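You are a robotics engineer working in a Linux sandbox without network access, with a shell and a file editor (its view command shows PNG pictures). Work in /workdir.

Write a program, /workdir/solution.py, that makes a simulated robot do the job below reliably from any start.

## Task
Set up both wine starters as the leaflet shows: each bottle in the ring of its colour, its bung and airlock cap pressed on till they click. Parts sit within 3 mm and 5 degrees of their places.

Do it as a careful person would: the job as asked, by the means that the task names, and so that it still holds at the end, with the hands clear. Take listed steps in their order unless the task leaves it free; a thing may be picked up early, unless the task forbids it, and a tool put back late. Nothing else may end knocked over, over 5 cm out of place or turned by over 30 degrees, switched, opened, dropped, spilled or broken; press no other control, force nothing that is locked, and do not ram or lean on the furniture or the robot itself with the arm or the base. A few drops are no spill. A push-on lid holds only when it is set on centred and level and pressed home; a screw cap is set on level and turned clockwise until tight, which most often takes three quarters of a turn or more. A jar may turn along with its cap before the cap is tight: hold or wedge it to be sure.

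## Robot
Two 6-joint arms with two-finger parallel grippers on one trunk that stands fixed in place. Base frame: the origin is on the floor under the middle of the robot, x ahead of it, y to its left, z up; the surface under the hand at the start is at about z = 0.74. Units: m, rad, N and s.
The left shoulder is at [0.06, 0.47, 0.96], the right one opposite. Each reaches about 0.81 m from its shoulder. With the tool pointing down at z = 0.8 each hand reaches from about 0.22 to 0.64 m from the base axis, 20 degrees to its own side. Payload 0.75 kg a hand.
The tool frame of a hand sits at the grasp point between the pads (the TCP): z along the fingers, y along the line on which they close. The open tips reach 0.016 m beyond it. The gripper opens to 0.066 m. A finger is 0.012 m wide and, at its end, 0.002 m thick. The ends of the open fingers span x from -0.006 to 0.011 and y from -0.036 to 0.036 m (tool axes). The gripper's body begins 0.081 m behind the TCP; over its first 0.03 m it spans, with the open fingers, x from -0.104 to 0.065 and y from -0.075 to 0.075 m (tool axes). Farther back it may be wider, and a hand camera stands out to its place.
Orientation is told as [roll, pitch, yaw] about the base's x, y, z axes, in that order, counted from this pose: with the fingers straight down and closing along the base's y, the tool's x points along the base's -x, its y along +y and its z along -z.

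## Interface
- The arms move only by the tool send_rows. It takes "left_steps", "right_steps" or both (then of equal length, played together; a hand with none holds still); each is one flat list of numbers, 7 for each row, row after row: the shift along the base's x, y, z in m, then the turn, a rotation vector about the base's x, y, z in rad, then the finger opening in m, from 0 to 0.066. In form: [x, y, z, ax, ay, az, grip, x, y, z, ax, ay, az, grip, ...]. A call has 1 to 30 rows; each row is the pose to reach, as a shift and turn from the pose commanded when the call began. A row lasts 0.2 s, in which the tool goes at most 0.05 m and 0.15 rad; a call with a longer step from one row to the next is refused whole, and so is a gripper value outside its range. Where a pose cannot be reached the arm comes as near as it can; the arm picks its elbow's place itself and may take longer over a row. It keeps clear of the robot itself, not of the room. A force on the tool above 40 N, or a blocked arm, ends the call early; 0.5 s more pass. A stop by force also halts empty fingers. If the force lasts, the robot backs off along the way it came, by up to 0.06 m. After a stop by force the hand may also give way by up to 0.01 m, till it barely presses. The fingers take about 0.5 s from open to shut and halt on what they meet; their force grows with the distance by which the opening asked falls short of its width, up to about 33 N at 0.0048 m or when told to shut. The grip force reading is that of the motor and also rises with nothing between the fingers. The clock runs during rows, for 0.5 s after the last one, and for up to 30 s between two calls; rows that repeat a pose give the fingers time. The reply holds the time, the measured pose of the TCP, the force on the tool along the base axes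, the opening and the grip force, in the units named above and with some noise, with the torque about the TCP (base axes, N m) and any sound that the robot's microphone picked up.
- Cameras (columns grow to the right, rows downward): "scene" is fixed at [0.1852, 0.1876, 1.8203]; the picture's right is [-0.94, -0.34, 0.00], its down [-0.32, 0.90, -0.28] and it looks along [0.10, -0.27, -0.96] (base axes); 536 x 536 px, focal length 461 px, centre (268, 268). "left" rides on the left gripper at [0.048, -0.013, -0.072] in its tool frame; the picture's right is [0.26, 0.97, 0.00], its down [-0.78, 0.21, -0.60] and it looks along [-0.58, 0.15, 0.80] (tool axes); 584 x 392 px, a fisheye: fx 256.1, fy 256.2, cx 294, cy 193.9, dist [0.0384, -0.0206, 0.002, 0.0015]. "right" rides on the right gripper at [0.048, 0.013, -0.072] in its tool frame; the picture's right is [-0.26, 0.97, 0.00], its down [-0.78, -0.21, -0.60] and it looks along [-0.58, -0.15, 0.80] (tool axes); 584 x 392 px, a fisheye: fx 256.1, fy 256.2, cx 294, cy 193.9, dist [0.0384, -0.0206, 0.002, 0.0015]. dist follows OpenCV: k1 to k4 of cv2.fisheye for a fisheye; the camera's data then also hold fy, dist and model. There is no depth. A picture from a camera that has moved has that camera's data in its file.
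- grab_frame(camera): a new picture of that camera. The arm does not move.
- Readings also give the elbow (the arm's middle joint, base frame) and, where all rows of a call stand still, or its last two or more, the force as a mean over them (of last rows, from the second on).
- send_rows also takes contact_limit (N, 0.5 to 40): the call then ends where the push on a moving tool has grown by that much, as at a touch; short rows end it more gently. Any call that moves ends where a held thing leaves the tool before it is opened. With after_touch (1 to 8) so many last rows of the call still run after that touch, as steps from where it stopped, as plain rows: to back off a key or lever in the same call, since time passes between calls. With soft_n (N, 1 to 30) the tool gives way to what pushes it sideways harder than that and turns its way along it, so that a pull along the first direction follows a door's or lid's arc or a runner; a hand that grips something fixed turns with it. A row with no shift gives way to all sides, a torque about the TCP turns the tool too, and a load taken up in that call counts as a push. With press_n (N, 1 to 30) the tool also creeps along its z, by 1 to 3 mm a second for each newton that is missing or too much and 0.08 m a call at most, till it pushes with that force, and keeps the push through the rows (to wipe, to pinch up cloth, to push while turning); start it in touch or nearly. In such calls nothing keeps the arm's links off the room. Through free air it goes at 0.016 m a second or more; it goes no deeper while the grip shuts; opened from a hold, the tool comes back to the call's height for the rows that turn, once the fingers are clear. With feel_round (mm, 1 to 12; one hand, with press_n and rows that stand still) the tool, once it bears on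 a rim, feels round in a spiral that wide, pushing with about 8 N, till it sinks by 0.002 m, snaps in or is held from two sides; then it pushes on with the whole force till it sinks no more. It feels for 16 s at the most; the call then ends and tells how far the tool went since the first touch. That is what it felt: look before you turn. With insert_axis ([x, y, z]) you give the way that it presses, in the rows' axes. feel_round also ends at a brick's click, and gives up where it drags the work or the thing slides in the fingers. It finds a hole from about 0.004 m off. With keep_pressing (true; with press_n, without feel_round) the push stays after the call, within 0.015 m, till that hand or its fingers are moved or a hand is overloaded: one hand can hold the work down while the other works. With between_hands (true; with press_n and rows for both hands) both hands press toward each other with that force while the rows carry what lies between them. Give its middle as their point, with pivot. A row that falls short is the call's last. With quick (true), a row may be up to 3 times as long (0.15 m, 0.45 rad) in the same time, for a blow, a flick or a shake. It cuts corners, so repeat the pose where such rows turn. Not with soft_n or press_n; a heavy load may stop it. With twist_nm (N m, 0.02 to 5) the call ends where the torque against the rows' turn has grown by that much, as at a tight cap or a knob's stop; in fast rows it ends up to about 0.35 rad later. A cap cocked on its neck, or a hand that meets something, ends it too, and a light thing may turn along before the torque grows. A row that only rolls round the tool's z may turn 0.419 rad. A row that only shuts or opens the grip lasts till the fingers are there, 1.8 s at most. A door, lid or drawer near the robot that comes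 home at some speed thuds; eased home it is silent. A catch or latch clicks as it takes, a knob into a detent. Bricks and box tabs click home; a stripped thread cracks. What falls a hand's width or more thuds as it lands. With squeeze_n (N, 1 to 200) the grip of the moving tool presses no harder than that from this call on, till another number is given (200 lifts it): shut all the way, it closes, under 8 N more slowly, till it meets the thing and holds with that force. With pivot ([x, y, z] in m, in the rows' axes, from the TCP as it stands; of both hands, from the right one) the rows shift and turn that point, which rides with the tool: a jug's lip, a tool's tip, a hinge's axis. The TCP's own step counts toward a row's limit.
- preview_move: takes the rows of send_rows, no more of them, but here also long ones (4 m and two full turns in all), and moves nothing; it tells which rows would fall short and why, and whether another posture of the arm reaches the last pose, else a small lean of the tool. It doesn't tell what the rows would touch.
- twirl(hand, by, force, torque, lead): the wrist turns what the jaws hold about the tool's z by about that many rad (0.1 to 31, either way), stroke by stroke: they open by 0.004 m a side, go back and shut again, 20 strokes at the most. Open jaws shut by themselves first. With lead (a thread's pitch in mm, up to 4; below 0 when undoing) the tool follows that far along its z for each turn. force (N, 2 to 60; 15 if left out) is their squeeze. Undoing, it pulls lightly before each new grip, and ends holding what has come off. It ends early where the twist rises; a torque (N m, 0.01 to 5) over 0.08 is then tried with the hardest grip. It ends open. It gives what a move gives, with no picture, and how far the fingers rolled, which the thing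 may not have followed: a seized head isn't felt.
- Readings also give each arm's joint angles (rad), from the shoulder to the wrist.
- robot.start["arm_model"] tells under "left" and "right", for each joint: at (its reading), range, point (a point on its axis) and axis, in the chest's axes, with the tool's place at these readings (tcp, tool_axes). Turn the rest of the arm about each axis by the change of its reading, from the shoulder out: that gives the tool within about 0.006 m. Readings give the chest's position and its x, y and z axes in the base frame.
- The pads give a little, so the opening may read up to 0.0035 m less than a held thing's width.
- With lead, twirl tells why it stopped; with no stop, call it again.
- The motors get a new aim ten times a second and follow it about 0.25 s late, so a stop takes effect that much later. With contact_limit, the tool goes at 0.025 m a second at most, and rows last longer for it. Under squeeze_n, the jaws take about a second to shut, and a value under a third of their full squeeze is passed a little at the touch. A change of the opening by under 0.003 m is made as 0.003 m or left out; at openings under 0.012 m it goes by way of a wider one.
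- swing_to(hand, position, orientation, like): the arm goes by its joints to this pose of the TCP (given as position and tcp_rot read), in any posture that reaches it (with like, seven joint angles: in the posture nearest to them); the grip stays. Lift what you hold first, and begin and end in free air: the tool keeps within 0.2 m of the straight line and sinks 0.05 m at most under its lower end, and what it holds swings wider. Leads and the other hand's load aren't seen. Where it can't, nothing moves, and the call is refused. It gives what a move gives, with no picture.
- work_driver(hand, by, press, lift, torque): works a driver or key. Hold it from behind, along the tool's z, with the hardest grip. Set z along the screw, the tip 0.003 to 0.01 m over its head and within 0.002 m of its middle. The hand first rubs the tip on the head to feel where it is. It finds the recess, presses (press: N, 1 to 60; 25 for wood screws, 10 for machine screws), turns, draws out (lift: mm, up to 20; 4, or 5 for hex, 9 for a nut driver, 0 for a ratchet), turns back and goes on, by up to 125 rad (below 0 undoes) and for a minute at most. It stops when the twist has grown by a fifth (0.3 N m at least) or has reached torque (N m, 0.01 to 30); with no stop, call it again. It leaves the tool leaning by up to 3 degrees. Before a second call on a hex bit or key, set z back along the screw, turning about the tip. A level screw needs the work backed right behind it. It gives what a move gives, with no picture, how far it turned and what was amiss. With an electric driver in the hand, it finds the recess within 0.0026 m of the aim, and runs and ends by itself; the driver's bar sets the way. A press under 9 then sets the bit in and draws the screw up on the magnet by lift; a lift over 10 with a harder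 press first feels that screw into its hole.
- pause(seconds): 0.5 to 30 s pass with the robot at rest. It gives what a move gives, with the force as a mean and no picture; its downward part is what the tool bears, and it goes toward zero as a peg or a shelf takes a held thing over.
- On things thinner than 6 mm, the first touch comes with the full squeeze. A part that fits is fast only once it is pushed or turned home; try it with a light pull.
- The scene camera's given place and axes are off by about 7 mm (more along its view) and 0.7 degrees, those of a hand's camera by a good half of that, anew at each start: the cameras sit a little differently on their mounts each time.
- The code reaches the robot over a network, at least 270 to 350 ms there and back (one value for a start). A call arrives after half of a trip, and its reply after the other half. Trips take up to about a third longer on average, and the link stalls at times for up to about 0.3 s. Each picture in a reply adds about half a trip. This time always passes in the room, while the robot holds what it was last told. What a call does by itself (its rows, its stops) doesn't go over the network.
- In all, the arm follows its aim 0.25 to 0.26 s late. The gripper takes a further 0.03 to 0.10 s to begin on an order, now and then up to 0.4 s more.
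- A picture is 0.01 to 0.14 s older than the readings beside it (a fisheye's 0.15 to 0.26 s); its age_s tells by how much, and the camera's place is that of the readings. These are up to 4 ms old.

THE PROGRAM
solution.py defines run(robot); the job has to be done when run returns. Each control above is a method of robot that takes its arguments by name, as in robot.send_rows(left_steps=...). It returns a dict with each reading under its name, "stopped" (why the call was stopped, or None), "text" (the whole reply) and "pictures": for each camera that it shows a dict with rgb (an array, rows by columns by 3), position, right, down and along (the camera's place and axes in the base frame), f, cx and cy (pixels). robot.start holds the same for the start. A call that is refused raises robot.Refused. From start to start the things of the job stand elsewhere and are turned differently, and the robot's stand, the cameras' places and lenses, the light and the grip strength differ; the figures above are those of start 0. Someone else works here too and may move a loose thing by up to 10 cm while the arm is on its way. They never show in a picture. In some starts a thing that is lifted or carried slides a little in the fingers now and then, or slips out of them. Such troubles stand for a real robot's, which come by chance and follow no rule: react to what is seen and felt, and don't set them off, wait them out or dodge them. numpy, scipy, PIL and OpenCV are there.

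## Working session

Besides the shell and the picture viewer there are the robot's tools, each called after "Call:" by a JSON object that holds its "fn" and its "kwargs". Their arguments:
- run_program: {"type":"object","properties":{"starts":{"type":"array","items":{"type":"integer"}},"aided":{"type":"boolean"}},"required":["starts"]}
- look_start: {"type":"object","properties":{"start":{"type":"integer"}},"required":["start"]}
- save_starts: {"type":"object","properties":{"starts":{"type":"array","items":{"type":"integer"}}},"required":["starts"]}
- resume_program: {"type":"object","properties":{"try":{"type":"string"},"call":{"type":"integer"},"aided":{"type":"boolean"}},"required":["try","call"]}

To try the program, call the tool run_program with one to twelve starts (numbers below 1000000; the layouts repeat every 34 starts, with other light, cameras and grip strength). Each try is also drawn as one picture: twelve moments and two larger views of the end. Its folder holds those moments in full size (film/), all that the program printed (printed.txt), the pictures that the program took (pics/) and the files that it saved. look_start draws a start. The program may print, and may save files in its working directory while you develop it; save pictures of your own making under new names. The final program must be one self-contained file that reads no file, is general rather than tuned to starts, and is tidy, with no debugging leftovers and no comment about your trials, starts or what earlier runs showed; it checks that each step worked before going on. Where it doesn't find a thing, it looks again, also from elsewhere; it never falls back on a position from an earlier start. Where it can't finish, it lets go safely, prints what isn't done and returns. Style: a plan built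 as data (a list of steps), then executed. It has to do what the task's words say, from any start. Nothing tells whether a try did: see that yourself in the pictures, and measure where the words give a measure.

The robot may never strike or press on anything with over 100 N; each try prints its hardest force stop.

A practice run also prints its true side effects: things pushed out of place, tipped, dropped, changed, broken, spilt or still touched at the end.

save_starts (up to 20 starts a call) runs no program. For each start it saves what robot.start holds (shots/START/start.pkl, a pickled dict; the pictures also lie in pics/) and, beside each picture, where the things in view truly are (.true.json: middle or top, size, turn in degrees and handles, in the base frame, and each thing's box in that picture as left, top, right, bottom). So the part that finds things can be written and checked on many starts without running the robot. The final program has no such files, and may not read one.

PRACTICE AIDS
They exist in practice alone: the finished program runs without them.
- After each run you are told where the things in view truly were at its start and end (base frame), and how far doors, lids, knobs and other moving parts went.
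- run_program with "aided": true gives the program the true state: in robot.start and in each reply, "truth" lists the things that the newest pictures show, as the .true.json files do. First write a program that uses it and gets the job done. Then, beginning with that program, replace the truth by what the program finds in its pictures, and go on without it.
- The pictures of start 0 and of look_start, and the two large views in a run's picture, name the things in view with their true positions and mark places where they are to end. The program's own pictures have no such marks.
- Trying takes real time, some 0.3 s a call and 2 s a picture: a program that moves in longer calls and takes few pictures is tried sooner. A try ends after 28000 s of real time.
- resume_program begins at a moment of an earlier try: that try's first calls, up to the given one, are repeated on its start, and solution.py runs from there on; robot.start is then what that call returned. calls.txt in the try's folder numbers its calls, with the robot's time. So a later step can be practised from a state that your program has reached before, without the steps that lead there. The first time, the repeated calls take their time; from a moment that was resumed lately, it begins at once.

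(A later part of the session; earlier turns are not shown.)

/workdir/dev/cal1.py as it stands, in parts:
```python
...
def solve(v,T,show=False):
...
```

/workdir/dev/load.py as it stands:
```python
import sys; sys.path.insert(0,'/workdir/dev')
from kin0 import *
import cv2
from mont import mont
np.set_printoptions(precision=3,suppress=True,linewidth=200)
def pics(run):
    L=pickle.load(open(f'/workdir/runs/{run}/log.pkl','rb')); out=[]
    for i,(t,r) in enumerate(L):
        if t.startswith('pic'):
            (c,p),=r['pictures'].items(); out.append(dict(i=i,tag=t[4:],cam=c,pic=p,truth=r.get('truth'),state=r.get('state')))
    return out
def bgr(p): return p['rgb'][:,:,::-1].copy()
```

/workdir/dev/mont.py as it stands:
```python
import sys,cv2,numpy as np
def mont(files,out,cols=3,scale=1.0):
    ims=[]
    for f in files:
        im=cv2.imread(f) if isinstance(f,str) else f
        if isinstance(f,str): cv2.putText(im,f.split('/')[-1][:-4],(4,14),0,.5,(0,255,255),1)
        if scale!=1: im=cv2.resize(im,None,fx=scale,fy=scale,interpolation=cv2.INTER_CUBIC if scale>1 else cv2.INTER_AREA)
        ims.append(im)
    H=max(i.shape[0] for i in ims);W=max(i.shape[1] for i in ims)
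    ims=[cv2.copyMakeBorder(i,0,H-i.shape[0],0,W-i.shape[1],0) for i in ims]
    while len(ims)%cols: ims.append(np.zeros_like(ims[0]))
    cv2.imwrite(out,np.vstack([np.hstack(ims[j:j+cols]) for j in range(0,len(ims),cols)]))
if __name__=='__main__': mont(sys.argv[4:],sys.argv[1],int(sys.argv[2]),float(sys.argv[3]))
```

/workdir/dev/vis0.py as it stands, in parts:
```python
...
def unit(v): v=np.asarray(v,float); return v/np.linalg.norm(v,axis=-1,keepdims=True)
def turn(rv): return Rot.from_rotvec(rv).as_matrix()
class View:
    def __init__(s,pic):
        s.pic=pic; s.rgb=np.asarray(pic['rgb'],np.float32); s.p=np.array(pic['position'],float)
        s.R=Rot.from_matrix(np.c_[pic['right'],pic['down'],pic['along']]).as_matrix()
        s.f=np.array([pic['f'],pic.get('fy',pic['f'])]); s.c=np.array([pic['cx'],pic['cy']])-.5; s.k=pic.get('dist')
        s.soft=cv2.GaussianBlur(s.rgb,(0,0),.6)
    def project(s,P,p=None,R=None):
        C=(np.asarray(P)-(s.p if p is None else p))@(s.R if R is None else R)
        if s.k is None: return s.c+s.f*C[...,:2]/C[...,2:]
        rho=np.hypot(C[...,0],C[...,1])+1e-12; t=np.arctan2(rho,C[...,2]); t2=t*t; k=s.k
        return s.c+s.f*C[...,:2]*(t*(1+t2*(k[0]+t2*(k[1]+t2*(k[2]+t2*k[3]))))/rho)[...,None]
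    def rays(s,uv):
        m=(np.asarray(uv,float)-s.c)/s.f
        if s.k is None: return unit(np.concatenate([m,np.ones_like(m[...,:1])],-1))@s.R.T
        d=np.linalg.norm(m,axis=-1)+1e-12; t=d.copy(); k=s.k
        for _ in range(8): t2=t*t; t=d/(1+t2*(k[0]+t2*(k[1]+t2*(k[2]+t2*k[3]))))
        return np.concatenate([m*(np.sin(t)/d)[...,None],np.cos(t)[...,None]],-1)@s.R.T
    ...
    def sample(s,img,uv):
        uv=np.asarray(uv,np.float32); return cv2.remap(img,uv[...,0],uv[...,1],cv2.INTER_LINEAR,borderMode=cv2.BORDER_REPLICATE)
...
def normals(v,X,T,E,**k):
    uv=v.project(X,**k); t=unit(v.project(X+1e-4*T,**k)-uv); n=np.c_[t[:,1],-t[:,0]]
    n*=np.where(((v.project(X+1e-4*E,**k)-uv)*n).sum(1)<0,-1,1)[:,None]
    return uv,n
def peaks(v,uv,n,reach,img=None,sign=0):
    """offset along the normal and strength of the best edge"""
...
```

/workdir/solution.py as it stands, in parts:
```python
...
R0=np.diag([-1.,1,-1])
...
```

```bash
cd /workdir; cat > dev/arm1.py <<'E'
import numpy as np, pickle, time
from scipy.spatial.transform import Rotation as Rot
np.set_printoptions(precision=1,suppress=True,linewidth=200)
UP=np.array([0,0,1.]); R0=np.diag([-1.,1,-1]); D=np.radians
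SH={'left':np.array([.06,.47,.96]),'right':np.array([.06,-.47,.96])}
SG={'left':np.array([-1,1,1,-1,1,-1.]),'right':np.ones(6)}
L1=np.hypot(.3,.06);A1=np.arctan2(.06,.3);L2=.3;L3=.1997
def Rz(a): c,s=np.cos(a),np.sin(a); return np.array([[c,-s,0],[s,c,0],[0,0,1]])
def Ry(a): c,s=np.cos(a),np.sin(a); return np.array([[c,0,s],[0,1,0],[-s,0,c]])
def rot_of(rpy): return Rot.from_euler('xyz',rpy).as_matrix()@R0
def rpy_of(R): return Rot.from_matrix(R@R0).as_euler('xyz')
def tool(yaw,pitch): return Rz(yaw)@Ry(-pitch)@R0
def chain(h,q):
    A=Rz(q[0]); E=SH[h]+A@Ry(q[1]+A1)@[0,0,L1]; F=A@Ry(q[1]+q[2]); W=E+F[:,2]*L2; G=F@Rz(q[3]); R=G@Ry(q[4])@Rz(q[5])
    return W+R[:,2]*L3,R,np.array([UP,A[:,1],A[:,1],F[:,2],G[:,1],R[:,2]]),np.array([SH[h],SH[h],E,W,W,W])
def fk(h,q): return chain(h,q)[:2]
def jac(h,q,P=None):
    p,R,ax,pt=chain(h,q); return np.c_[np.cross(ax,(p if P is None else P)-pt),ax].T
def ik(h,p,R):
    W=np.array(p)-R[:,2]*L3-SH[h]; r=np.hypot(W[0],W[1]); d=np.linalg.norm(W)
    c=(d*d-L1*L1-L2*L2)/(2*L1*L2)
    if abs(c)>1: return None
    b=np.arccos(c); q1=np.arctan2(W[1],W[0])
    q2=np.arctan2(r,W[2])-np.arctan2(L2*np.sin(b),L1+L2*np.cos(b))-A1; q3=b+A1
    M=(Rz(q1)@Ry(q2+q3)).T@R
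    return np.array([q1,q2,q3,np.arctan2(M[1,2],M[0,2]),np.arccos(np.clip(M[2,2],-1,1)),np.arctan2(M[2,1],-M[2,0])])
def heading(h,c): return np.arctan2(c[1]-SH[h][1],c[0]-SH[h][0])
BAND=np.array([4.5,8,7.5,1.8,1.8,5])*1e-3
LOG=[]
class Arm:
    def __init__(s,robot,h):
        s.r=robot;s.h=h;s.grip=.066;s.bias=np.zeros(6);s.read(robot.start);s.cmd=s.q+s.sag(s.q)
    def sag(s,q):
        p,R,ax,pt=chain(s.h,q); r=np.hypot(*(pt[3]-pt[0])[:2])
        return np.array([0,-.034*r,-.008,0,-.003,0])+s.bias
    def read(s,rep):
        h=s.h; s.p=np.array(rep[h+'_position']); s.R=rot_of(rep[h+'_tcp_rot']); s.q=ik(h,s.p,s.R); s.F=np.array(rep[h+'_force']); s.gap=rep[h+'_finger_gap']; s.rep=rep
    def send(s,qs,tag='move',learn=True,**kw):
        for k in range(0,len(qs),30):
            p0,Ra=fk(s.h,s.cmd); rows=[]; before=s.q
            for q in qs[k:k+30]:
                p,R=fk(s.h,q); rows+=list(p-p0)+list(Rot.from_matrix(R@Ra.T).as_rotvec())+[s.grip]
            rep=s.r.send_rows(**{s.h+'_steps':[float(x) for x in rows]},**kw); s.read(rep); s.cmd=q
            odd={k:v for k,v in rep.items() if not k.startswith(('left_','right_','chest','truth','pictures','text','time_s','stops so')) and 'allow a turn' not in k and v is not None}
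            if odd: print('   !!',tag,rep['time_s'],odd)
            if rep['stopped'] or any('reach' in x for x in rep): s.cmd=s.q.copy(); learn=False
            LOG.append((tag+':'+s.h,dict(rep,cmd=s.cmd,q=s.q)))
        return rep
    def learn(s,before,way):
        e=s.cmd-s.q-s.sag(s.q); moved=(s.q-before)*way>.003
        s.bias+=np.where(moved,e-way*BAND,e-np.clip(e,-BAND,BAND))
    def follow(s,path,hold=2,tag='move',**kw):
        qs=[];way=np.zeros(6);prev=s.q;before=s.q
        for q in path:
            d=q-prev; way=np.where(abs(d)>.0012,np.sign(d),way); prev=np.where(abs(d)>.0012,q,prev); qs.append(q+s.sag(q)+way*BAND)
        before=path[max(0,len(path)-3)] if len(path)>3 else s.q
        rep=s.send(qs+[qs[-1]]*hold,tag,**kw)
        if not rep['stopped']: s.learn(before if len(path)<=3 else s.q-(path[-1]-before),way)
        return rep
    def line(s,p,R,step=.025,**kw):
        rv=Rot.from_matrix(R@s.R.T).as_rotvec(); n=int(max(1,np.ceil(np.linalg.norm(p-s.p)/step),np.ceil(np.linalg.norm(rv)/.08)))
        return s.follow([ik(s.h,s.p+(p-s.p)*i/n,Rot.from_rotvec(rv*i/n).as_matrix()@s.R) for i in range(1,n+1)],**kw)
    def joint(s,p,R,**kw):
        q=ik(s.h,p,R); n=int(max(1,np.ceil(max(abs(q-s.q).max()/.07,abs(q-s.q)[0]/.05,np.linalg.norm(p-s.p)/.025))))
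        return s.follow([s.q+(q-s.q)*i/n for i in range(1,n+1)],**kw)
    def settle(s,p,R,tol=.0005,n=6):
        q=ik(s.h,p,R);errs=[]
        for i in range(n):
            errs.append(np.linalg.norm((s.p-p)*[1,1,.4]))
            if errs[-1]<tol: break
            s.follow([q],tag='settle')
        print('   settle',np.array(errs)*1e3,(s.p-p)*1e3,np.degrees(Rot.from_matrix(s.R@R.T).as_rotvec()))
    def fingers(s,g,**kw):
        s.grip=g; s.send([s.cmd]*3,'grip',**kw)
    def swing(s,p,R):
        q=ik(s.h,p,R)
        rep=s.r.swing_to(hand=s.h,position=[float(x) for x in p],orientation=[float(x) for x in rpy_of(R)],like=[float(x) for x in np.insert(q*SG[s.h],2,0)])
        s.cmd=q;s.read(rep);LOG.append(('swing:'+s.h,dict(rep,cmd=q,q=s.q)))
    def pic(s,tag,cam=None):
        rep=s.r.grab_frame(camera=cam or s.h); LOG.append(('pic:'+tag,dict(rep,state={k:v for k,v in s.rep.items() if k.startswith(('left_','right_'))}))); return rep
E
cat dev/arm1.py - > solution.py <<'E'
def run(robot):
    A={h:Arm(robot,h) for h in SH}; T=list(robot.start['truth']); LOG.append(('start',dict(robot.start)))
    park={'left':np.array([.28,.5,1.08]),'right':np.array([.28,-.5,1.08])}
    def true(a,tag,name,near):
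        t=[t for t in a.pic(tag)['truth'] if t['name']==name]
        t=sorted(t,key=lambda t:np.linalg.norm(np.array(t['centre'])-near))
        return t[0] if t else None
    def get(n,k): return np.array([t for t in T if t['name']==n][k]['centre'])
    def pick(a,name,c,z,pitch,sq):
        R=tool(heading(a.h,c),D(pitch)); p=np.array([c[0],c[1],z])
        a.joint(np.r_[p[:2],1.03],R); a.line(p+[0,0,.05],R); a.settle(p+[0,0,.05],R,.001); t=true(a,name+' above',name,c)
        if t: p[:2]=t['centre'][:2]
        a.line(p,R,step=.01); a.settle(p,R); a.pic(name+' around'); a.fingers(0,squeeze_n=sq); a.pic(name+' gripped')
        print(name,'gap',a.gap*1e3); a.line(np.r_[p[:2],1.0 if 'bottle' not in name else .95],R); return pitch
    def align(a,name,xy,zc,R,tag):
        for i in range(3):
            t=true(a,name+' '+tag,name,a.p); d=np.r_[xy,zc]-t['centre']; print('  align',name,d*1e3,'tilt',t['tilt'])
            if np.abs(d).max()<.0011 and i: break
            a.settle(a.p+d,R)
    def press(a,name,steps,dz=.004):
        p0=a.p.copy();q0=a.q.copy();c0=a.cmd.copy()
        for i in range(steps):
            J=jac(a.h,a.q); w=J[2]/np.array([1,1,1,.4,.4,.4]); dq=-w/(w@J[2])*dz
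            rep=a.send([a.cmd+dq]*2,'press',learn=False); t=true(a,name+' press',name,a.p) if i%3==2 else None
            print('  press',i,'dp',(a.p-p0)*1e3,'dq',(a.q-q0)*1e3,'e',(a.cmd-a.q)*1e3,'F',a.F,t and (t['centre'],t['tilt']))
            if 'click' in rep['text'] or rep['stopped'] or a.F[2]>30: break
        a.send([a.q+a.sag(a.q)]*3,'unpress')
    def leave(a,name,R):
        a.fingers(.06,squeeze_n=200); t=true(a,name+' released',name,a.p); print('  released',t)
        a.line(a.p+[0,0,.02]-R[:,2]*.05,R,step=.012); a.pic(name+' after')
    try:
        for h in SH: A[h].swing(park[h],tool(heading(h,park[h]),0))
        b=[t for t in T if t['name']=='bottle board'][0]; ring=(np.array(b['centre'])-Rz(D(b['yaw']))[:,0]*.07)[:2]
        a=A['left']; n='plum starter bottle'; pick(a,n,get(n,0),.882,35,200)
        R=tool(heading(a.h,ring),D(35)); a.joint(np.r_[ring,.95],R); align(a,n,ring,.772+.079+.006,R,'over')
        o=A['right']; P=np.r_[ring+[-.11,-.16],.90]; o.joint(np.r_[P[:2],1.0],tool(heading('right',ring),D(20))); o.line(P,tool(heading('right',ring),D(20))); o.pic('observe bottle')
        for i in range(4): a.line(a.p-[0,0,.007],R,step=.004); t=true(a,n+' down',n,a.p); print('  down',a.p*1e3,a.F,t['centre'],t['tilt'])
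        o.pic('observe bottle'); leave(a,n,R); o.line(o.p+[0,0,.12],o.R); o.joint(park['right'],tool(heading('right',park['right']),0))
        ring=np.array(true(a,n+' placed',n,np.r_[ring,.83])['centre']); top=ring[2]+.079; ring=ring[:2]; a.line(a.p+[0,0,.06],R)
        n='bored bung'; pick(a,n,get(n,0),.767,35,200); a.joint(np.r_[ring,.98],R); align(a,n,ring,top+.0145+.02,R,'over'); align(a,n,ring,top+.0145+.005,R,'close')
        press(a,n,24); leave(a,n,R); a.line(a.p+[0,0,.05],R); a.joint(park['left'],tool(heading('left',park['left']),0))
        a=A['right']; R=tool(heading(a.h,ring),D(40)); n='airlock'; pick(a,n,get(n,1),.80,40,15); a.joint(np.r_[ring-[.03,.04],1.02],R); a.line(np.r_[ring,1.015],R)
        t=true(a,'airlock over','bored bung',np.r_[ring,.92]); print(t); ring=np.array(t['centre'][:2]); top=t['centre'][2]+.0145
        align(a,n,ring,top+.039+.015,R,'over'); align(a,n,ring,top+.039+.004,R,'close'); press(a,n,9); leave(a,n,R)
        t=true(a,'airlock placed',n,np.r_[ring,.96]); ring=np.array(t['centre'][:2]); top=t['centre'][2]+.039
        a.joint(np.array([.35,-.2,1.03]),tool(.7,D(20)))
        n='airlock bell'; pick(a,n,get(n,1),.77,40,15); a.joint(np.r_[ring-[.05,.06],1.03],R); a.line(np.r_[ring,1.03],R)
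        align(a,n,ring,top+.015+.015,R,'over'); align(a,n,ring,top+.015+.004,R,'close'); press(a,n,5); leave(a,n,R)
        a.joint(np.array([.35,-.2,1.03]),tool(.7,D(20)))
        n='airlock cap'; pick(a,n,get(n,1),.756,35,20); R=tool(heading(a.h,ring),D(35)); a.joint(np.r_[ring-[.05,.06],1.03],R); a.line(np.r_[ring,1.02],R)
        align(a,n,ring,top+.006+.015,R,'over'); align(a,n,ring,top+.006+.004,R,'close'); press(a,n,24); leave(a,n,R)
        a.joint(np.array([.35,-.2,1.03]),tool(.7,D(20))); a.pic('end','scene')
    finally: pickle.dump(LOG,open('log.pkl','wb'))
E
```

```text
(no output)
```

Call:
{"fn": "run_program", "kwargs": {"starts": [19], "aided": true}}

```text
start 19: the program crashed; ended at 133 s after 95 calls; force stops 0; side effects: starter bung0 is still touched; picture: runs/008_start19/film.png
truly, at the start (base frame, m): bottle board middle [0.429, -0.007, 0.756], turned -91.0 degrees; plum starter bottle middle [0.386, 0.285, 0.819], turned -116.0 degrees; airlock middle [0.236, -0.244, 0.779], turned -47.0 degrees; airlock bell middle [0.558, -0.192, 0.755], turned -140.0 degrees; apple starter bottle middle [0.546, 0.18, 0.819], turned -92.0 degrees; airlock middle [0.458, -0.377, 0.779], turned 176.0 degrees; airlock bell middle [0.298, -0.059, 0.755], turned 79.0 degrees; bored bung middle [0.275, 0.16, 0.754], turned -79.0 degrees; airlock cap middle [0.54, -0.12, 0.746], turned 88.0 degrees; bored bung middle [0.53, 0.269, 0.754], turned -64.0 degrees; airlock cap middle [0.393, -0.334, 0.746], turned 104.0 degrees; drilled block middle [0.485, -0.275, 0.754], turned -90.0 degrees
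truly, at the end (base frame, m): bottle board middle [0.429, -0.007, 0.756], turned -91.0 degrees; plum starter bottle middle [0.434, 0.063, 0.833], turned -133.0 degrees; airlock middle [0.236, -0.244, 0.779], turned -47.0 degrees; airlock bell middle [0.558, -0.192, 0.755], turned -140.0 degrees; apple starter bottle middle [0.546, 0.18, 0.819], turned -92.0 degrees; airlock middle [0.458, -0.377, 0.779], turned 176.0 degrees; airlock bell middle [0.298, -0.059, 0.755], turned 79.0 degrees; bored bung middle [0.43, 0.062, 0.926], turned -58.0 degrees; airlock cap middle [0.54, -0.12, 0.746], turned 88.0 degrees; bored bung middle [0.53, 0.269, 0.754], turned -64.0 degrees; airlock cap middle [0.393, -0.334, 0.746], turned 104.0 degrees; starters leaflet middle [0.754, -0.063, 0.873], turned -102.0 degrees; drilled block middle [0.485, -0.275, 0.754], turned -90.0 degrees
.9] e [ 8.2 27.5  9.6 -1.3 24.1 -4.6] F [-2.8  2.7 15.9] None
  press 8 dp [-1.8 -0.2 -5.1] dq [-3.   7.8 -0.3  2.4  6.4 -5.9] e [ 7.7 31.4 14.5  1.8 23.  -2.6] F [-1.3 -0.4 17.2] ([0.434, 0.061, 0.927], 81)
  press 9 dp [-2.8 -0.9 -7.8] dq [-4.3 12.4 -0.1 -1.6  6.8 -7.7] e [ 9.  31.2 17.4  5.8 24.8 -0.8] F [-3.4  2.4 18.3] None
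  press 10 dp [-2.8 -0.7 -9.3] dq [ -4.   15.3  -1.   -1.8   8.8 -13.1] e [ 8.7 32.8 21.4  6.1 25.   4.6] F [ 1.1 -2.7 17.7] None
  press 11 dp [-2.3 -1.3 -8.5] dq [ -4.9  14.5  -0.1   1.9   2.6 -15.2] e [ 9.6 38.1 23.6  2.4 33.4  6.7] F [ 2.  -3.5 22.5] ([0.431, 0.061, 0.926], 85)
  press 12 dp [-2.9 -1.1 -9.1] dq [ -5.   15.   -0.4   0.    6.5 -16.2] e [ 9.7 42.1 27.   4.4 31.7  7.7] F [ 1.8 -3.6 22.1] None
  press 13 dp [-3.  -1.2 -9.1] dq [ -5.5  15.   -0.4   1.3   6.4 -16.8] e [10.2 46.5 30.1  3.2 34.   8.3] F [ 2.1 -3.5 23.9] None
  press 14 dp [-3.  -1.2 -9.1] dq [ -4.6  15.   -0.5  -3.1   6.5 -12.5] e [ 9.3 51.  33.2  7.6 36.   4.1] F [ 4.4 -6.7 27.6] ([0.43, 0.061, 0.926], 87)
  press 15 dp [-2.9 -1.2 -9.3] dq [ -5.3  14.7   1.6   1.2   2.7 -18.2] e [10.1 55.8 34.2  3.4 42.1  9.8] F [ 0.  -2.  26.9] None
  press 16 dp [-2.9 -1.1 -9.4] dq [ -5.2  15.3   0.1   1.2   5.6 -18.2] e [ 9.9 59.6 38.8  3.5 41.4  9.7] F [-0.1 -1.  27. ] None
  press 17 dp [-3.  -1.1 -9.4] dq [ -3.1  15.2   0.3 -10.    5.8  -3.9] e [ 7.8 64.2 41.7 14.7 43.4 -4.5] F [-1.9 -0.5 29.4] ([0.43, 0.062, 0.926], 87)
  press 18 dp [-3.1 -1.1 -9.5] dq [ -4.2  15.1   0.9  -5.3   5.2 -10.3] e [ 8.9 68.8 44.2 10.1 46.2  1.9] F [ 5.3 -6.8 35.4] None
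Traceback (most recent call last):
  File "solution.py", line 121, in run
    press(a,n,24); leave(a,n,R); a.line(a.p+[0,0,.05],R); a.joint(park['left'],tool(heading('left',park['left']),0))
    ~~~~~^^^^^^^^
  File "solution.py", line 107, in press
    a.send([a.q+a.sag(a.q)]*3,'unpress')
    ~~~~~~^^^^^^^^^^^^^^^^^^^^^^^^^^^^^^
  File "solution.py", line 43, in send
    rep=s.r.send_rows(**{s.h+'_steps':[float(x) for x in rows]},**kw); s.read(rep); s.cmd=q
Refused: row 1 steps farther than a row can; nothing moved
```

```bash
cd /workdir; cut -c1-220 runs/008_start19/printed.txt | head -64; python3 - <<'E'
import sys; sys.path.insert(0,'/workdir/dev')
from load import *
P=pics('008_start19'); ims=[]
print([(p['i'],p['tag']) for p in P])
for p in P:
    if any(k in p['tag'] for k in('around','gripped','observe','after','placed','close')) or p['tag'] in('bored bung press',) and len(ims)<12:
        im=bgr(p['pic'])[:330,60:520].copy(); cv2.putText(im,f"{p['i']} {p['tag']}",(2,320),0,.5,(0,255,255),1); ims.append(im)
mont(ims[:12],'v/m.png',4,1)
E
```

```text
   settle [2.2 0.9] [ 0.3  0.6 -1.5] [-0.2  0.4  0.7]
   settle [0.3] [-0.1 -0.2  0.3] [ 0.2 -0.1 -0.5]
plum starter bottle gap 38.9
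  align plum starter bottle [  4.2   6.  -29. ] tilt 4
   settle [13.7  5.8  4.2  2.4  0.6  1. ] [ 0.1 -0.4  1.1] [-0.2 -0.1 -0.1]
  align plum starter bottle [ 0.2  1.  -1. ] tilt 3
  down [431.   67.2 920. ] [ 2.2  0.2 -1.1] [0.429, 0.061, 0.858] 3
  down [432.8  68.3 915.7] [-1.9  3.5 -1.5] [0.432, 0.062, 0.854] 4
  down [432.   67.  908.5] [-2.9  1.  -1.3] [0.43, 0.062, 0.846] 3
  down [431.4  67.7 901.2] [ 1.8 -0.5  0.2] [0.43, 0.062, 0.839] 3
  released {'name': 'plum starter bottle', 'centre': [0.436, 0.062, 0.833], 'size': [0.068, 0.068, 0.158], 'yaw': -132.0, 'tilt': 0, 'foot_top_z': [0.754, 0.912]}
   settle [3.3 2.5 1.1 0.9] [ 0.1 -0.8  1. ] [-0.1 -0.2  0. ]
   !! settle 78.9 {'left hand out of reach, approached as far as the arm can': "row 1 (row 1: the arm would meet the robot's body; short by 0.01 m and 0.017 rad)"}
   !! settle 80.0 {'left hand out of reach, approached as far as the arm can': "row 1 (row 1: the arm would meet the robot's body; short by 0.01 m and 0.035 rad)"}
   !! settle 81.0 {'left hand out of reach, approached as far as the arm can': "row 1 (row 1: the arm would meet the robot's body; short by 0.009 m and 0.017 rad)"}
   !! settle 82.0 {'left hand out of reach, approached as far as the arm can': "row 1 (row 1: the arm would meet the robot's body; short by 0.008 m and 0.017 rad)"}
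   !! settle 83.1 {'left hand out of reach, approached as far as the arm can': "row 1 (row 1: the arm would meet the robot's body; short by 0.009 m and 0.017 rad)"}
   !! settle 84.1 {'left hand out of reach, approached as far as the arm can': "row 1 (row 1: the arm would meet the robot's body; short by 0.009 m and 0.017 rad)"}
   settle [7.1 5.3 4.2 4.1 4.1 4. ] [ 3.5 -1.6  2.1] [-0.4 -0.3 -0. ]
bored bung gap 14.3
  align bored bung [ 20.   -3.  -15.5] tilt 81
   settle [21.2  1.2  2.7  1.4  0.7  2.4] [ 0.  -0.1 -0.1] [ 0.2 -0.2 -0.2]
  align bored bung [0.  0.  0.5] tilt 81
  align bored bung [  0.    0.  -14.5] tilt 81
   settle [5.8 0.2] [0.2 0.  0.1] [ 0.  -0.4 -0.2]
  align bored bung [ 0.   1.  -0.5] tilt 81
  press 0 dp [-1.9  0.4 -4.5] dq [-0.2  6.4 -0.9 -7.9 10.8  5.6] e [  4.9  -2.8  -9.6  11.6   0.9 -14.1] F [-5.4  5.8  2.6] None
  press 1 dp [-1.6  0.2 -4.7] dq [-1.8  6.9 -0.2  0.3  7.3 -2.4] e [ 6.5  1.1 -7.2  3.5  6.6 -6.1] F [-4.9  4.2  3.5] None
  press 2 dp [-1.3 -0.2 -4.6] dq [-2.5  6.8  1.3  3.1  1.8 -4.4] e [ 7.2  5.7 -5.6  0.8 14.2 -4.1] F [ 2.7 -2.3  8.7] ([0.434, 0.061, 0.927], 81)
  press 3 dp [-1.5 -0.2 -4.7] dq [-1.1  6.9  1.  -5.2  3.2  3.6] e [  5.8  10.   -2.2   9.1  15.1 -12. ] F [-3.6  1.3  8.7] None
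  press 4 dp [-1.6 -0.1 -4.8] dq [-2.8  7.7 -1.   3.3  7.3 -1.5] e [ 7.5 13.7  2.9  0.7 13.3 -7. ] F [-4.9  3.8 10.1] None
  press 5 dp [-1.5 -0.2 -4.8] dq [-2.7  7.4  0.3  3.   4.3 -1.2] e [ 7.4 18.5  4.7  1.  18.5 -7.2] F [ 2.3 -2.9 13.4] ([0.434, 0.061, 0.927], 81)
  press 6 dp [-1.6 -0.2 -4.9] dq [-2.9  7.3  0.8  3.2  3.8 -1.5] e [ 7.6 23.1  7.2  0.9 21.1 -7. ] F [-1.3  0.1 14.7] None
  press 7 dp [-1.7 -0.2 -5.1] dq [-3.5  7.2  1.5  5.5  3.1 -3.9] e [ 8.2 27.5  9.6 -1.3 24.1 -4.6] F [-2.8  2.7 15.9] None
  press 8 dp [-1.8 -0.2 -5.1] dq [-3.   7.8 -0.3  2.4  6.4 -5.9] e [ 7.7 31.4 14.5  1.8 23.  -2.6] F [-1.3 -0.4 17.2] ([0.434, 0.061, 0.927], 81)
  press 9 dp [-2.8 -0.9 -7.8] dq [-4.3 12.4 -0.1 -1.6  6.8 -7.7] e [ 9.  31.2 17.4  5.8 24.8 -0.8] F [-3.4  2.4 18.3] None
  press 10 dp [-2.8 -0.7 -9.3] dq [ -4.   15.3  -1.   -1.8   8.8 -13.1] e [ 8.7 32.8 21.4  6.1 25.   4.6] F [ 1.1 -2.7 17.7] None
  press 11 dp [-2.3 -1.3 -8.5] dq [ -4.9  14.5  -0.1   1.9   2.6 -15.2] e [ 9.6 38.1 23.6  2.4 33.4  6.7] F [ 2.  -3.5 22.5] ([0.431, 0.061, 0.926], 85)
  press 12 dp [-2.9 -1.1 -9.1] dq [ -5.   15.   -0.4   0.    6.5 -16.2] e [ 9.7 42.1 27.   4.4 31.7  7.7] F [ 1.8 -3.6 22.1] None
  press 13 dp [-3.  -1.2 -9.1] dq [ -5.5  15.   -0.4   1.3   6.4 -16.8] e [10.2 46.5 30.1  3.2 34.   8.3] F [ 2.1 -3.5 23.9] None
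  press 14 dp [-3.  -1.2 -9.1] dq [ -4.6  15.   -0.5  -3.1   6.5 -12.5] e [ 9.3 51.  33.2  7.6 36.   4.1] F [ 4.4 -6.7 27.6] ([0.43, 0.061, 0.926], 87)
  press 15 dp [-2.9 -1.2 -9.3] dq [ -5.3  14.7   1.6   1.2   2.7 -18.2] e [10.1 55.8 34.2  3.4 42.1  9.8] F [ 0.  -2.  26.9] None
  press 16 dp [-2.9 -1.1 -9.4] dq [ -5.2  15.3   0.1   1.2   5.6 -18.2] e [ 9.9 59.6 38.8  3.5 41.4  9.7] F [-0.1 -1.  27. ] None
  press 17 dp [-3.  -1.1 -9.4] dq [ -3.1  15.2   0.3 -10.    5.8  -3.9] e [ 7.8 64.2 41.7 14.7 43.4 -4.5] F [-1.9 -0.5 29.4] ([0.43, 0.062, 0.926], 87)
  press 18 dp [-3.1 -1.1 -9.5] dq [ -4.2  15.1   0.9  -5.3   5.2 -10.3] e [ 8.9 68.8 44.2 10.1 46.2  1.9] F [ 5.3 -6.8 35.4] None
Traceback (most recent call last):
  File "solution.py", line 121, in run
    press(a,n,24); leave(a,n,R); a.line(a.p+[0,0,.05],R); a.joint(park['left'],tool(heading('left',park['left']),0))
    ~~~~~^^^^^^^^
  File "solution.py", line 107, in press
    a.send([a.q+a.sag(a.q)]*3,'unpress')
    ~~~~~~^^^^^^^^^^^^^^^^^^^^^^^^^^^^^^
  File "solution.py", line 43, in send
    rep=s.r.send_rows(**{s.h+'_steps':[float(x) for x in rows]},**kw); s.read(rep); s.cmd=q
Refused: row 1 steps farther than a row can; nothing moved
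[(6, 'plum starter bottle above'), (8, 'plum starter bottle around'), (10, 'plum starter bottle gripped'), (13, 'plum starter bottle over'), (20, 'plum starter bottle over'), (23, 'observe bottle'), (25, 'plum starter bottle down'), (27, 'plum starter bottle down'), (29, 'plum starter bottle down'), (31, 'plum starter bottle down'), (32, 'observe bottle'), (34, 'plum starter bottle released'), (36, 'plum starter bottle after'), (39, 'plum starter bottle placed'), (46, 'bored bung above'), (54, 'bored bung around'), (56, 'bored bung gripped'), (59, 'bored bung over'), (66, 'bored bung over'), (67, 'bored bung close'), (69, 'bored bung close'), (73, 'bored bung press'), (77, 'bored bung press'), (81, 'bored bung press'), (85, 'bored bung press'), (89, 'bored bung press'), (93, 'bored bung press')]
```

View /workdir/v/m.png

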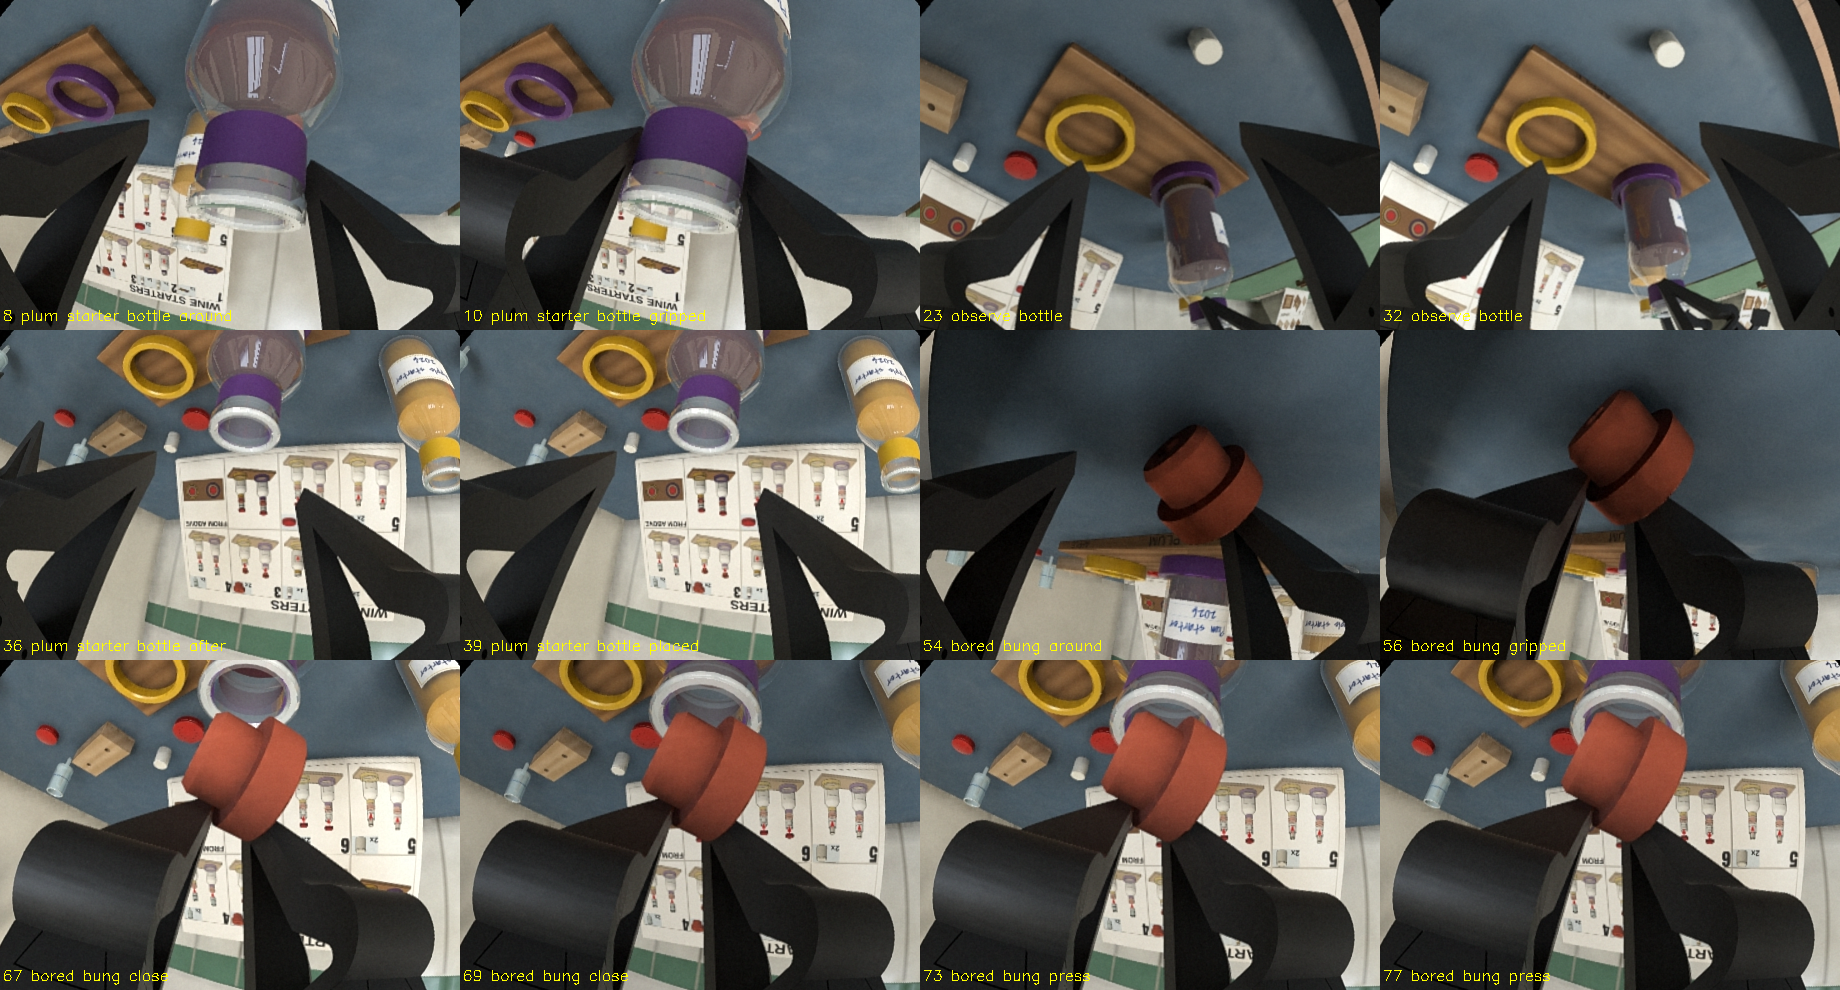

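```bash
cd /workdir; sed -i "s/s.c=np.array(\[pic\['cx'\],pic\['cy'\]\])-.5/s.c=np.array([pic['cx'],pic['cy']],float)/" dev/vis0.py; python3 - <<'E'
import sys; sys.path.insert(0,'/workdir/dev')
from load import *
ims=[]
P=[p for p in pics('007_start24') if p['tag']=='fingers']
print([(p['cam'],p['state'][p['cam']+'_finger_gap']) for p in P])
for k in (0,2,4):
    im=bgr(P[k]['pic'])[90:330,110:470]; im=(255*(im/255.)**.5).astype(np.uint8); ims.append(im)
M=np.median([p['pic']['rgb'] for p in pics('007_start24') if p['cam']=='left' and p['tag']=='view'],0)[:,:,::-1]
ims.append((255*(M[90:330,110:470]/255.)**.5).astype(np.uint8))
mont(ims,'v/m.png',2,2.3)
E
```

```text
[('left', 0.066), ('left', 0.05), ('left', 0.035), ('left', 0.0201), ('left', 0.0), ('left', 0.066), ('right', 0.066), ('right', 0.05), ('right', 0.035), ('right', 0.0201), ('right', 0.0), ('right', 0.066)]
```

View /workdir/v/m.png

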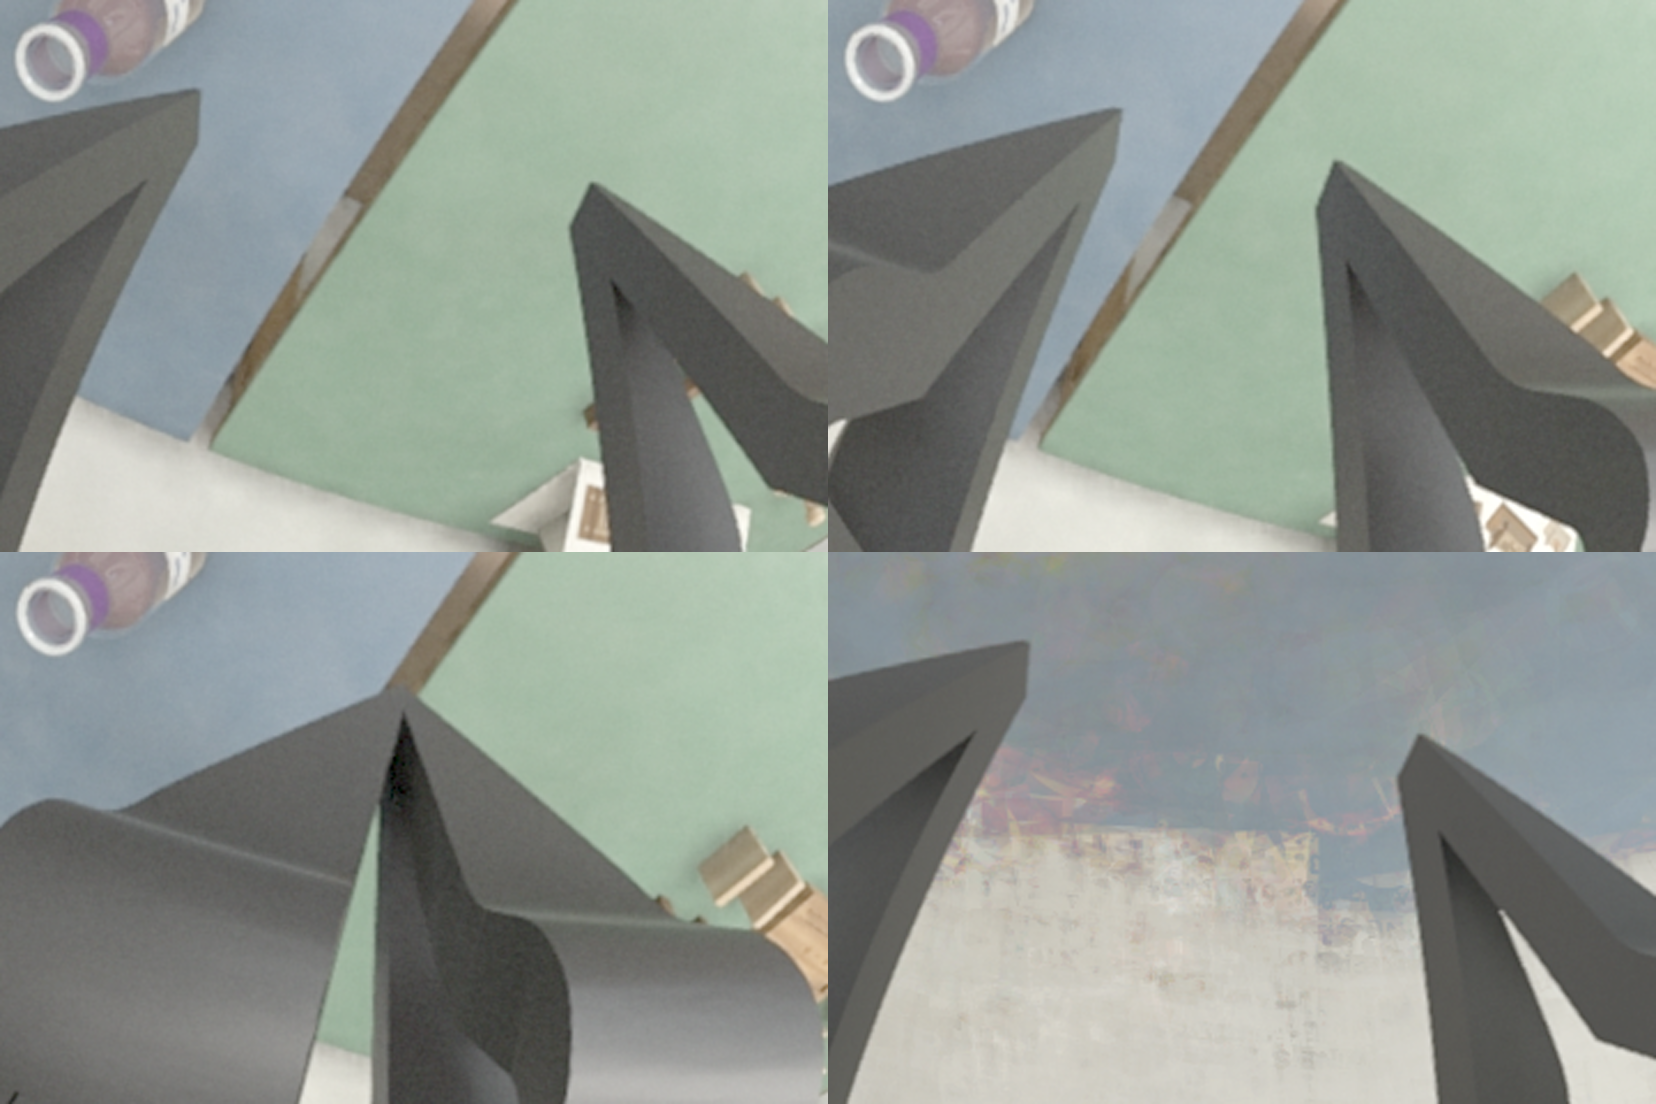

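```bash
cd /workdir; cat > dev/fing.py <<'E'
import sys; sys.path.insert(0,'/workdir/dev')
from load import *
from vis0 import *
from scipy.optimize import least_squares
def toolview(pic,st,h):
    v=View(pic); p=np.array(st[h+'_position']); R=rot_of(st[h+'_tcp_rot']); v.p=R.T@(v.p-p); v.R=R.T@v.R; return v
P=[p for p in pics('007_start24') if p['tag']=='fingers']
v=toolview(P[0]['pic'],P[0]['state'],'left')
allv=[]
for i in range(34):
    s=pickle.load(open(f'shots/{i}/start.pkl','rb'))
    for h in SH: allv.append((h,toolview(s['pictures'][h],s,h),s[h+'_finger_gap'],i))
NOM={}
for h in SH:
    ps=np.array([w.p for hh,w,_,_ in allv if hh==h]); Rs=Rot.from_matrix([w.R for hh,w,_,_ in allv if hh==h]); NOM[h]=(ps.mean(0),Rs.mean().as_matrix())
    print(h,ps.mean(0)*1e3,ps.std(0)*1e3,np.degrees((Rs*Rs.mean().inv()).as_rotvec().std(0))); print(np.round(NOM[h][1].T,4).tolist())
obs={(.066,-1):[(197,129),(196,153),(110,146.5),(118.7,329)],(.066,1):[(367.4,169),(357.8,188.7),(470,240),(376,329)],(.035,-1):[(237.4,137.4),(235.2,159.6),(110,170.4),(172,329)],(.035,1):[(331.3,159.6),(322,180),(421,221.7),(331.7,329)]}
def ends(m,gap,s):  # A(outer tip), C(outer base), A2, B, D(far base)
    Q=m.reshape(-1,3).copy(); Q[:,1]=s*(Q[:,1]+gap/2); return Q
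def r0(x):
    o=[]
    for (g,s),uv in obs.items():
        Q=ends(x[:15],g,s); p=v.p+x[15:]; ry=v.rays(uv)
        for a,b,ks in((0,1,(0,2)),(2,3,(0,1)),(3,4,(1,3))):
            n=unit(np.cross(Q[a]-p,Q[b]-p)); o+=[n@ry[k]*256 for k in ks]
    return np.r_[o,(x-x0)/np.r_[[.002,.001,1e-4,.01,.01,1e-4,.002,1e-4,1e-4,.002,1e-4,1e-4,.01,.01,1e-4],[.004]*3]]
x0=np.array([.005,.002,.016,.02,.012,-.012,.005,0,.016,-.006,0,.016,-.015,.001,-.025,0,0,0])
x=least_squares(r0,x0,x_scale=.001).x; print(x*1e3)
m=x[:15]
def pts(m,gap):
    X=[];T=[];E=[]
    for s in(-1,1):
        Q=ends(m,gap,s)
        for a,b,n,lo,hi,e in((0,1,12,.1,1,[1,s*.5,.5]),(2,3,6,.2,.8,[0,-s,1]),(3,4,14,.06,1,[-1,-s*.5,0])):
            X.append(Q[a]+(Q[b]-Q[a])*np.linspace(lo,hi,n)[:,None]);T.append(np.tile(unit(Q[b]-Q[a]),(n,1)));E.append(np.tile(unit(e),(n,1)))
    return np.vstack(X),np.vstack(T),np.vstack(E)
cams=[]
for name in['007_start24','007_start19','007_start42']:
    for h in SH:
        Q=[p for p in pics(name) if p['cam']==h]
        vs=[(toolview(p['pic'],p['state'],h),p['state'][h+'_finger_gap']) for p in [p for p in Q if p['tag']=='fingers'][:3]+[p for p in Q if p['tag']=='view'][:3]]
        cams.append((h,vs,name))
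cams+=[(h,[(w,g)],i) for h,w,g,i in allv]
for h,vs,_ in cams:
    for w,g in vs: w.p,w.R=NOM[h]; w.lum=np.log(w.soft.mean(2)+8)
def pose(w,x): return dict(p=w.p+x[:3],R=turn(x[3:])@w.R)
def coarse(vs):
    w,g=vs[0]; X,T,E=pts(m,g); gx=cv2.Sobel(cv2.GaussianBlur(w.lum,(0,0),1.5),cv2.CV_32F,1,0);gy=cv2.Sobel(cv2.GaussianBlur(w.lum,(0,0),1.5),cv2.CV_32F,0,1)
    G=np.stack(np.meshgrid(*[np.arange(-10,10.1,.8)*1e-3]*2,np.arange(-15,15.1,1.5)*1e-3),-1).reshape(-1,3)@w.R.T
    uv,n=normals(w,X,T,E); U=w.project(X[None]-G[:,None]); sc=np.clip(w.sample(gx,U)*n[:,0]+w.sample(gy,U)*n[:,1],-.6,.6).sum(1)
    return np.r_[G[sc.argmax()],0,0,0]
xs=np.array([coarse(vs) for h,vs,_ in cams]); m0=m.copy(); pm=np.array([.003,.003,1e-6,.01,.01,1e-6,.003,1e-5,1e-5,.003,1e-5,1e-5,.01,.01,1e-6])
for reach in(5,4,3,2,2,1.5,1.5):
    N=15+6*len(cams);H=np.zeros((N,N));b=np.zeros(N);rs=[]
    for j,(h,vs,_) in enumerate(cams):
        for w,g in vs:
            X,T,E=pts(m,g); uv,n=normals(w,X,T,E,**pose(w,xs[j])); d,s=peaks(w,uv,n,reach,w.soft.mean(2),1); k=s>3
            J=[((w.project(pts(m+np.eye(15)[i]*1e-6,g)[0],**pose(w,xs[j]))-uv)*n).sum(1)/1e-6 for i in range(15)]+[((w.project(X,**pose(w,xs[j]+np.eye(6)[i]*1e-6))-uv)*n).sum(1)/1e-6 for i in range(6)]
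            J=np.array(J).T; W=k/(1+(d/(reach/3))**2)/.4**2; idx=np.r_[np.arange(15),15+6*j+np.arange(6)]
            H[np.ix_(idx,idx)]+=J.T@(J*W[:,None]); b[idx]+=J.T@(W*d); rs.append(np.median(abs(d[k])))
    pr=np.r_[pm,np.tile([.003,.003,.005,.005,.005,.005],len(cams))]; cur=np.r_[m-m0,xs.ravel()]
    s=np.linalg.solve(H+np.diag(1/pr**2),b-cur/pr**2); m=m+s[:15]; xs+=s[15:].reshape(-1,6); print(reach,np.median(rs),np.max(rs))
print(np.round(m.reshape(-1,3)*1e3,2).tolist())
C=np.sqrt(np.diag(np.linalg.inv(H+np.diag(1/pr**2))))[15:].reshape(-1,6)
for j in range(8): print(cams[j][0],cams[j][2],xs[j,:3]*1e3,np.degrees(xs[j,3:]),'sd',C[j,:3]*1e3)
for h in SH:
    a=np.array([x for x,c in zip(xs,cams) if c[0]==h]); cam=a[:,:3]@NOM[h][1]; print(h,'mean',a[:,:3].mean(0)*1e3,'std cam axes',cam.std(0)*1e3,'max',abs(cam).max(0)*1e3,np.degrees(a[:,3:].std(0)))
E
python3 dev/fing.py
```

```text
left [ 48.294 -12.65  -72.467] [0.517 0.523 0.408] [0.054 0.061 0.063]
[[0.2562, 0.9666, 0.0001], [-0.7756, 0.2057, -0.5967], [-0.5768, 0.1528, 0.8025]]
right [ 48.513  12.632 -73.177] [0.913 0.814 0.177] [0.05  0.045 0.049]
[[-0.2559, 0.9667, 0.0002], [-0.7758, -0.2052, -0.5966], [-0.5767, -0.1528, 0.8025]]
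[  4.719   1.956  16.     10.264  15.397 -12.      4.875   0.044  15.991  -4.749  -0.022  16.006 -19.55    4.168 -25.     -1.094   5.758   4.571]
5 0.7351759345987128 1.520355429249815
4 0.12532855623287414 0.39496149528990415
3 0.11821783595918181 0.24003396280967032
2 0.1125621735736505 0.24407274249656735
2 0.10606378772859303 0.2117731660539301
1.5 0.10987225484268509 0.1969458847985337
1.5 0.10830878520651532 0.18286275170394173
[[8.44, 2.32, 16.0], [14.14, 14.17, -12.0], [7.26, 0.04, 15.99], [-1.31, -0.02, 16.0], [-15.96, 4.03, -25.0]]
left 007_start24 [1.46  4.818 3.657] [-0.179  0.182 -0.2  ] sd [0.353 0.12  0.093]
right 007_start24 [ 1.735  1.12  10.197] [-0.1    0.408  0.012] sd [0.352 0.12  0.097]
left 007_start19 [-0.147  1.982 -2.014] [-0.205 -0.022 -0.408] sd [0.356 0.129 0.097]
right 007_start19 [ 1.132 -2.981 -3.566] [-0.016  0.097 -0.064] sd [0.357 0.13  0.102]
left 007_start42 [ 2.133 -2.604 -4.423] [-0.079  0.179 -0.062] sd [0.358 0.142 0.108]
right 007_start42 [-2.477  0.369  0.155] [0.401 0.145 0.385] sd [0.354 0.117 0.093]
left 0 [-3.109 -0.029 -1.225] [ 0.325  0.007 -0.181] sd [0.388 0.266 0.184]
right 0 [-3.239  1.523  4.997] [ 0.266 -0.036  0.22 ] sd [0.379 0.245 0.172]
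left mean [ 0.625  0.683 -0.341] std cam axes [2.672 2.785 4.356] max [6.247 8.225 9.983] [0.155 0.19  0.218]
right mean [-0.901 -0.385  2.184] std cam axes [1.97  2.746 4.996] max [ 4.237  7.692 11.947] [0.202 0.167 0.18 ]
```

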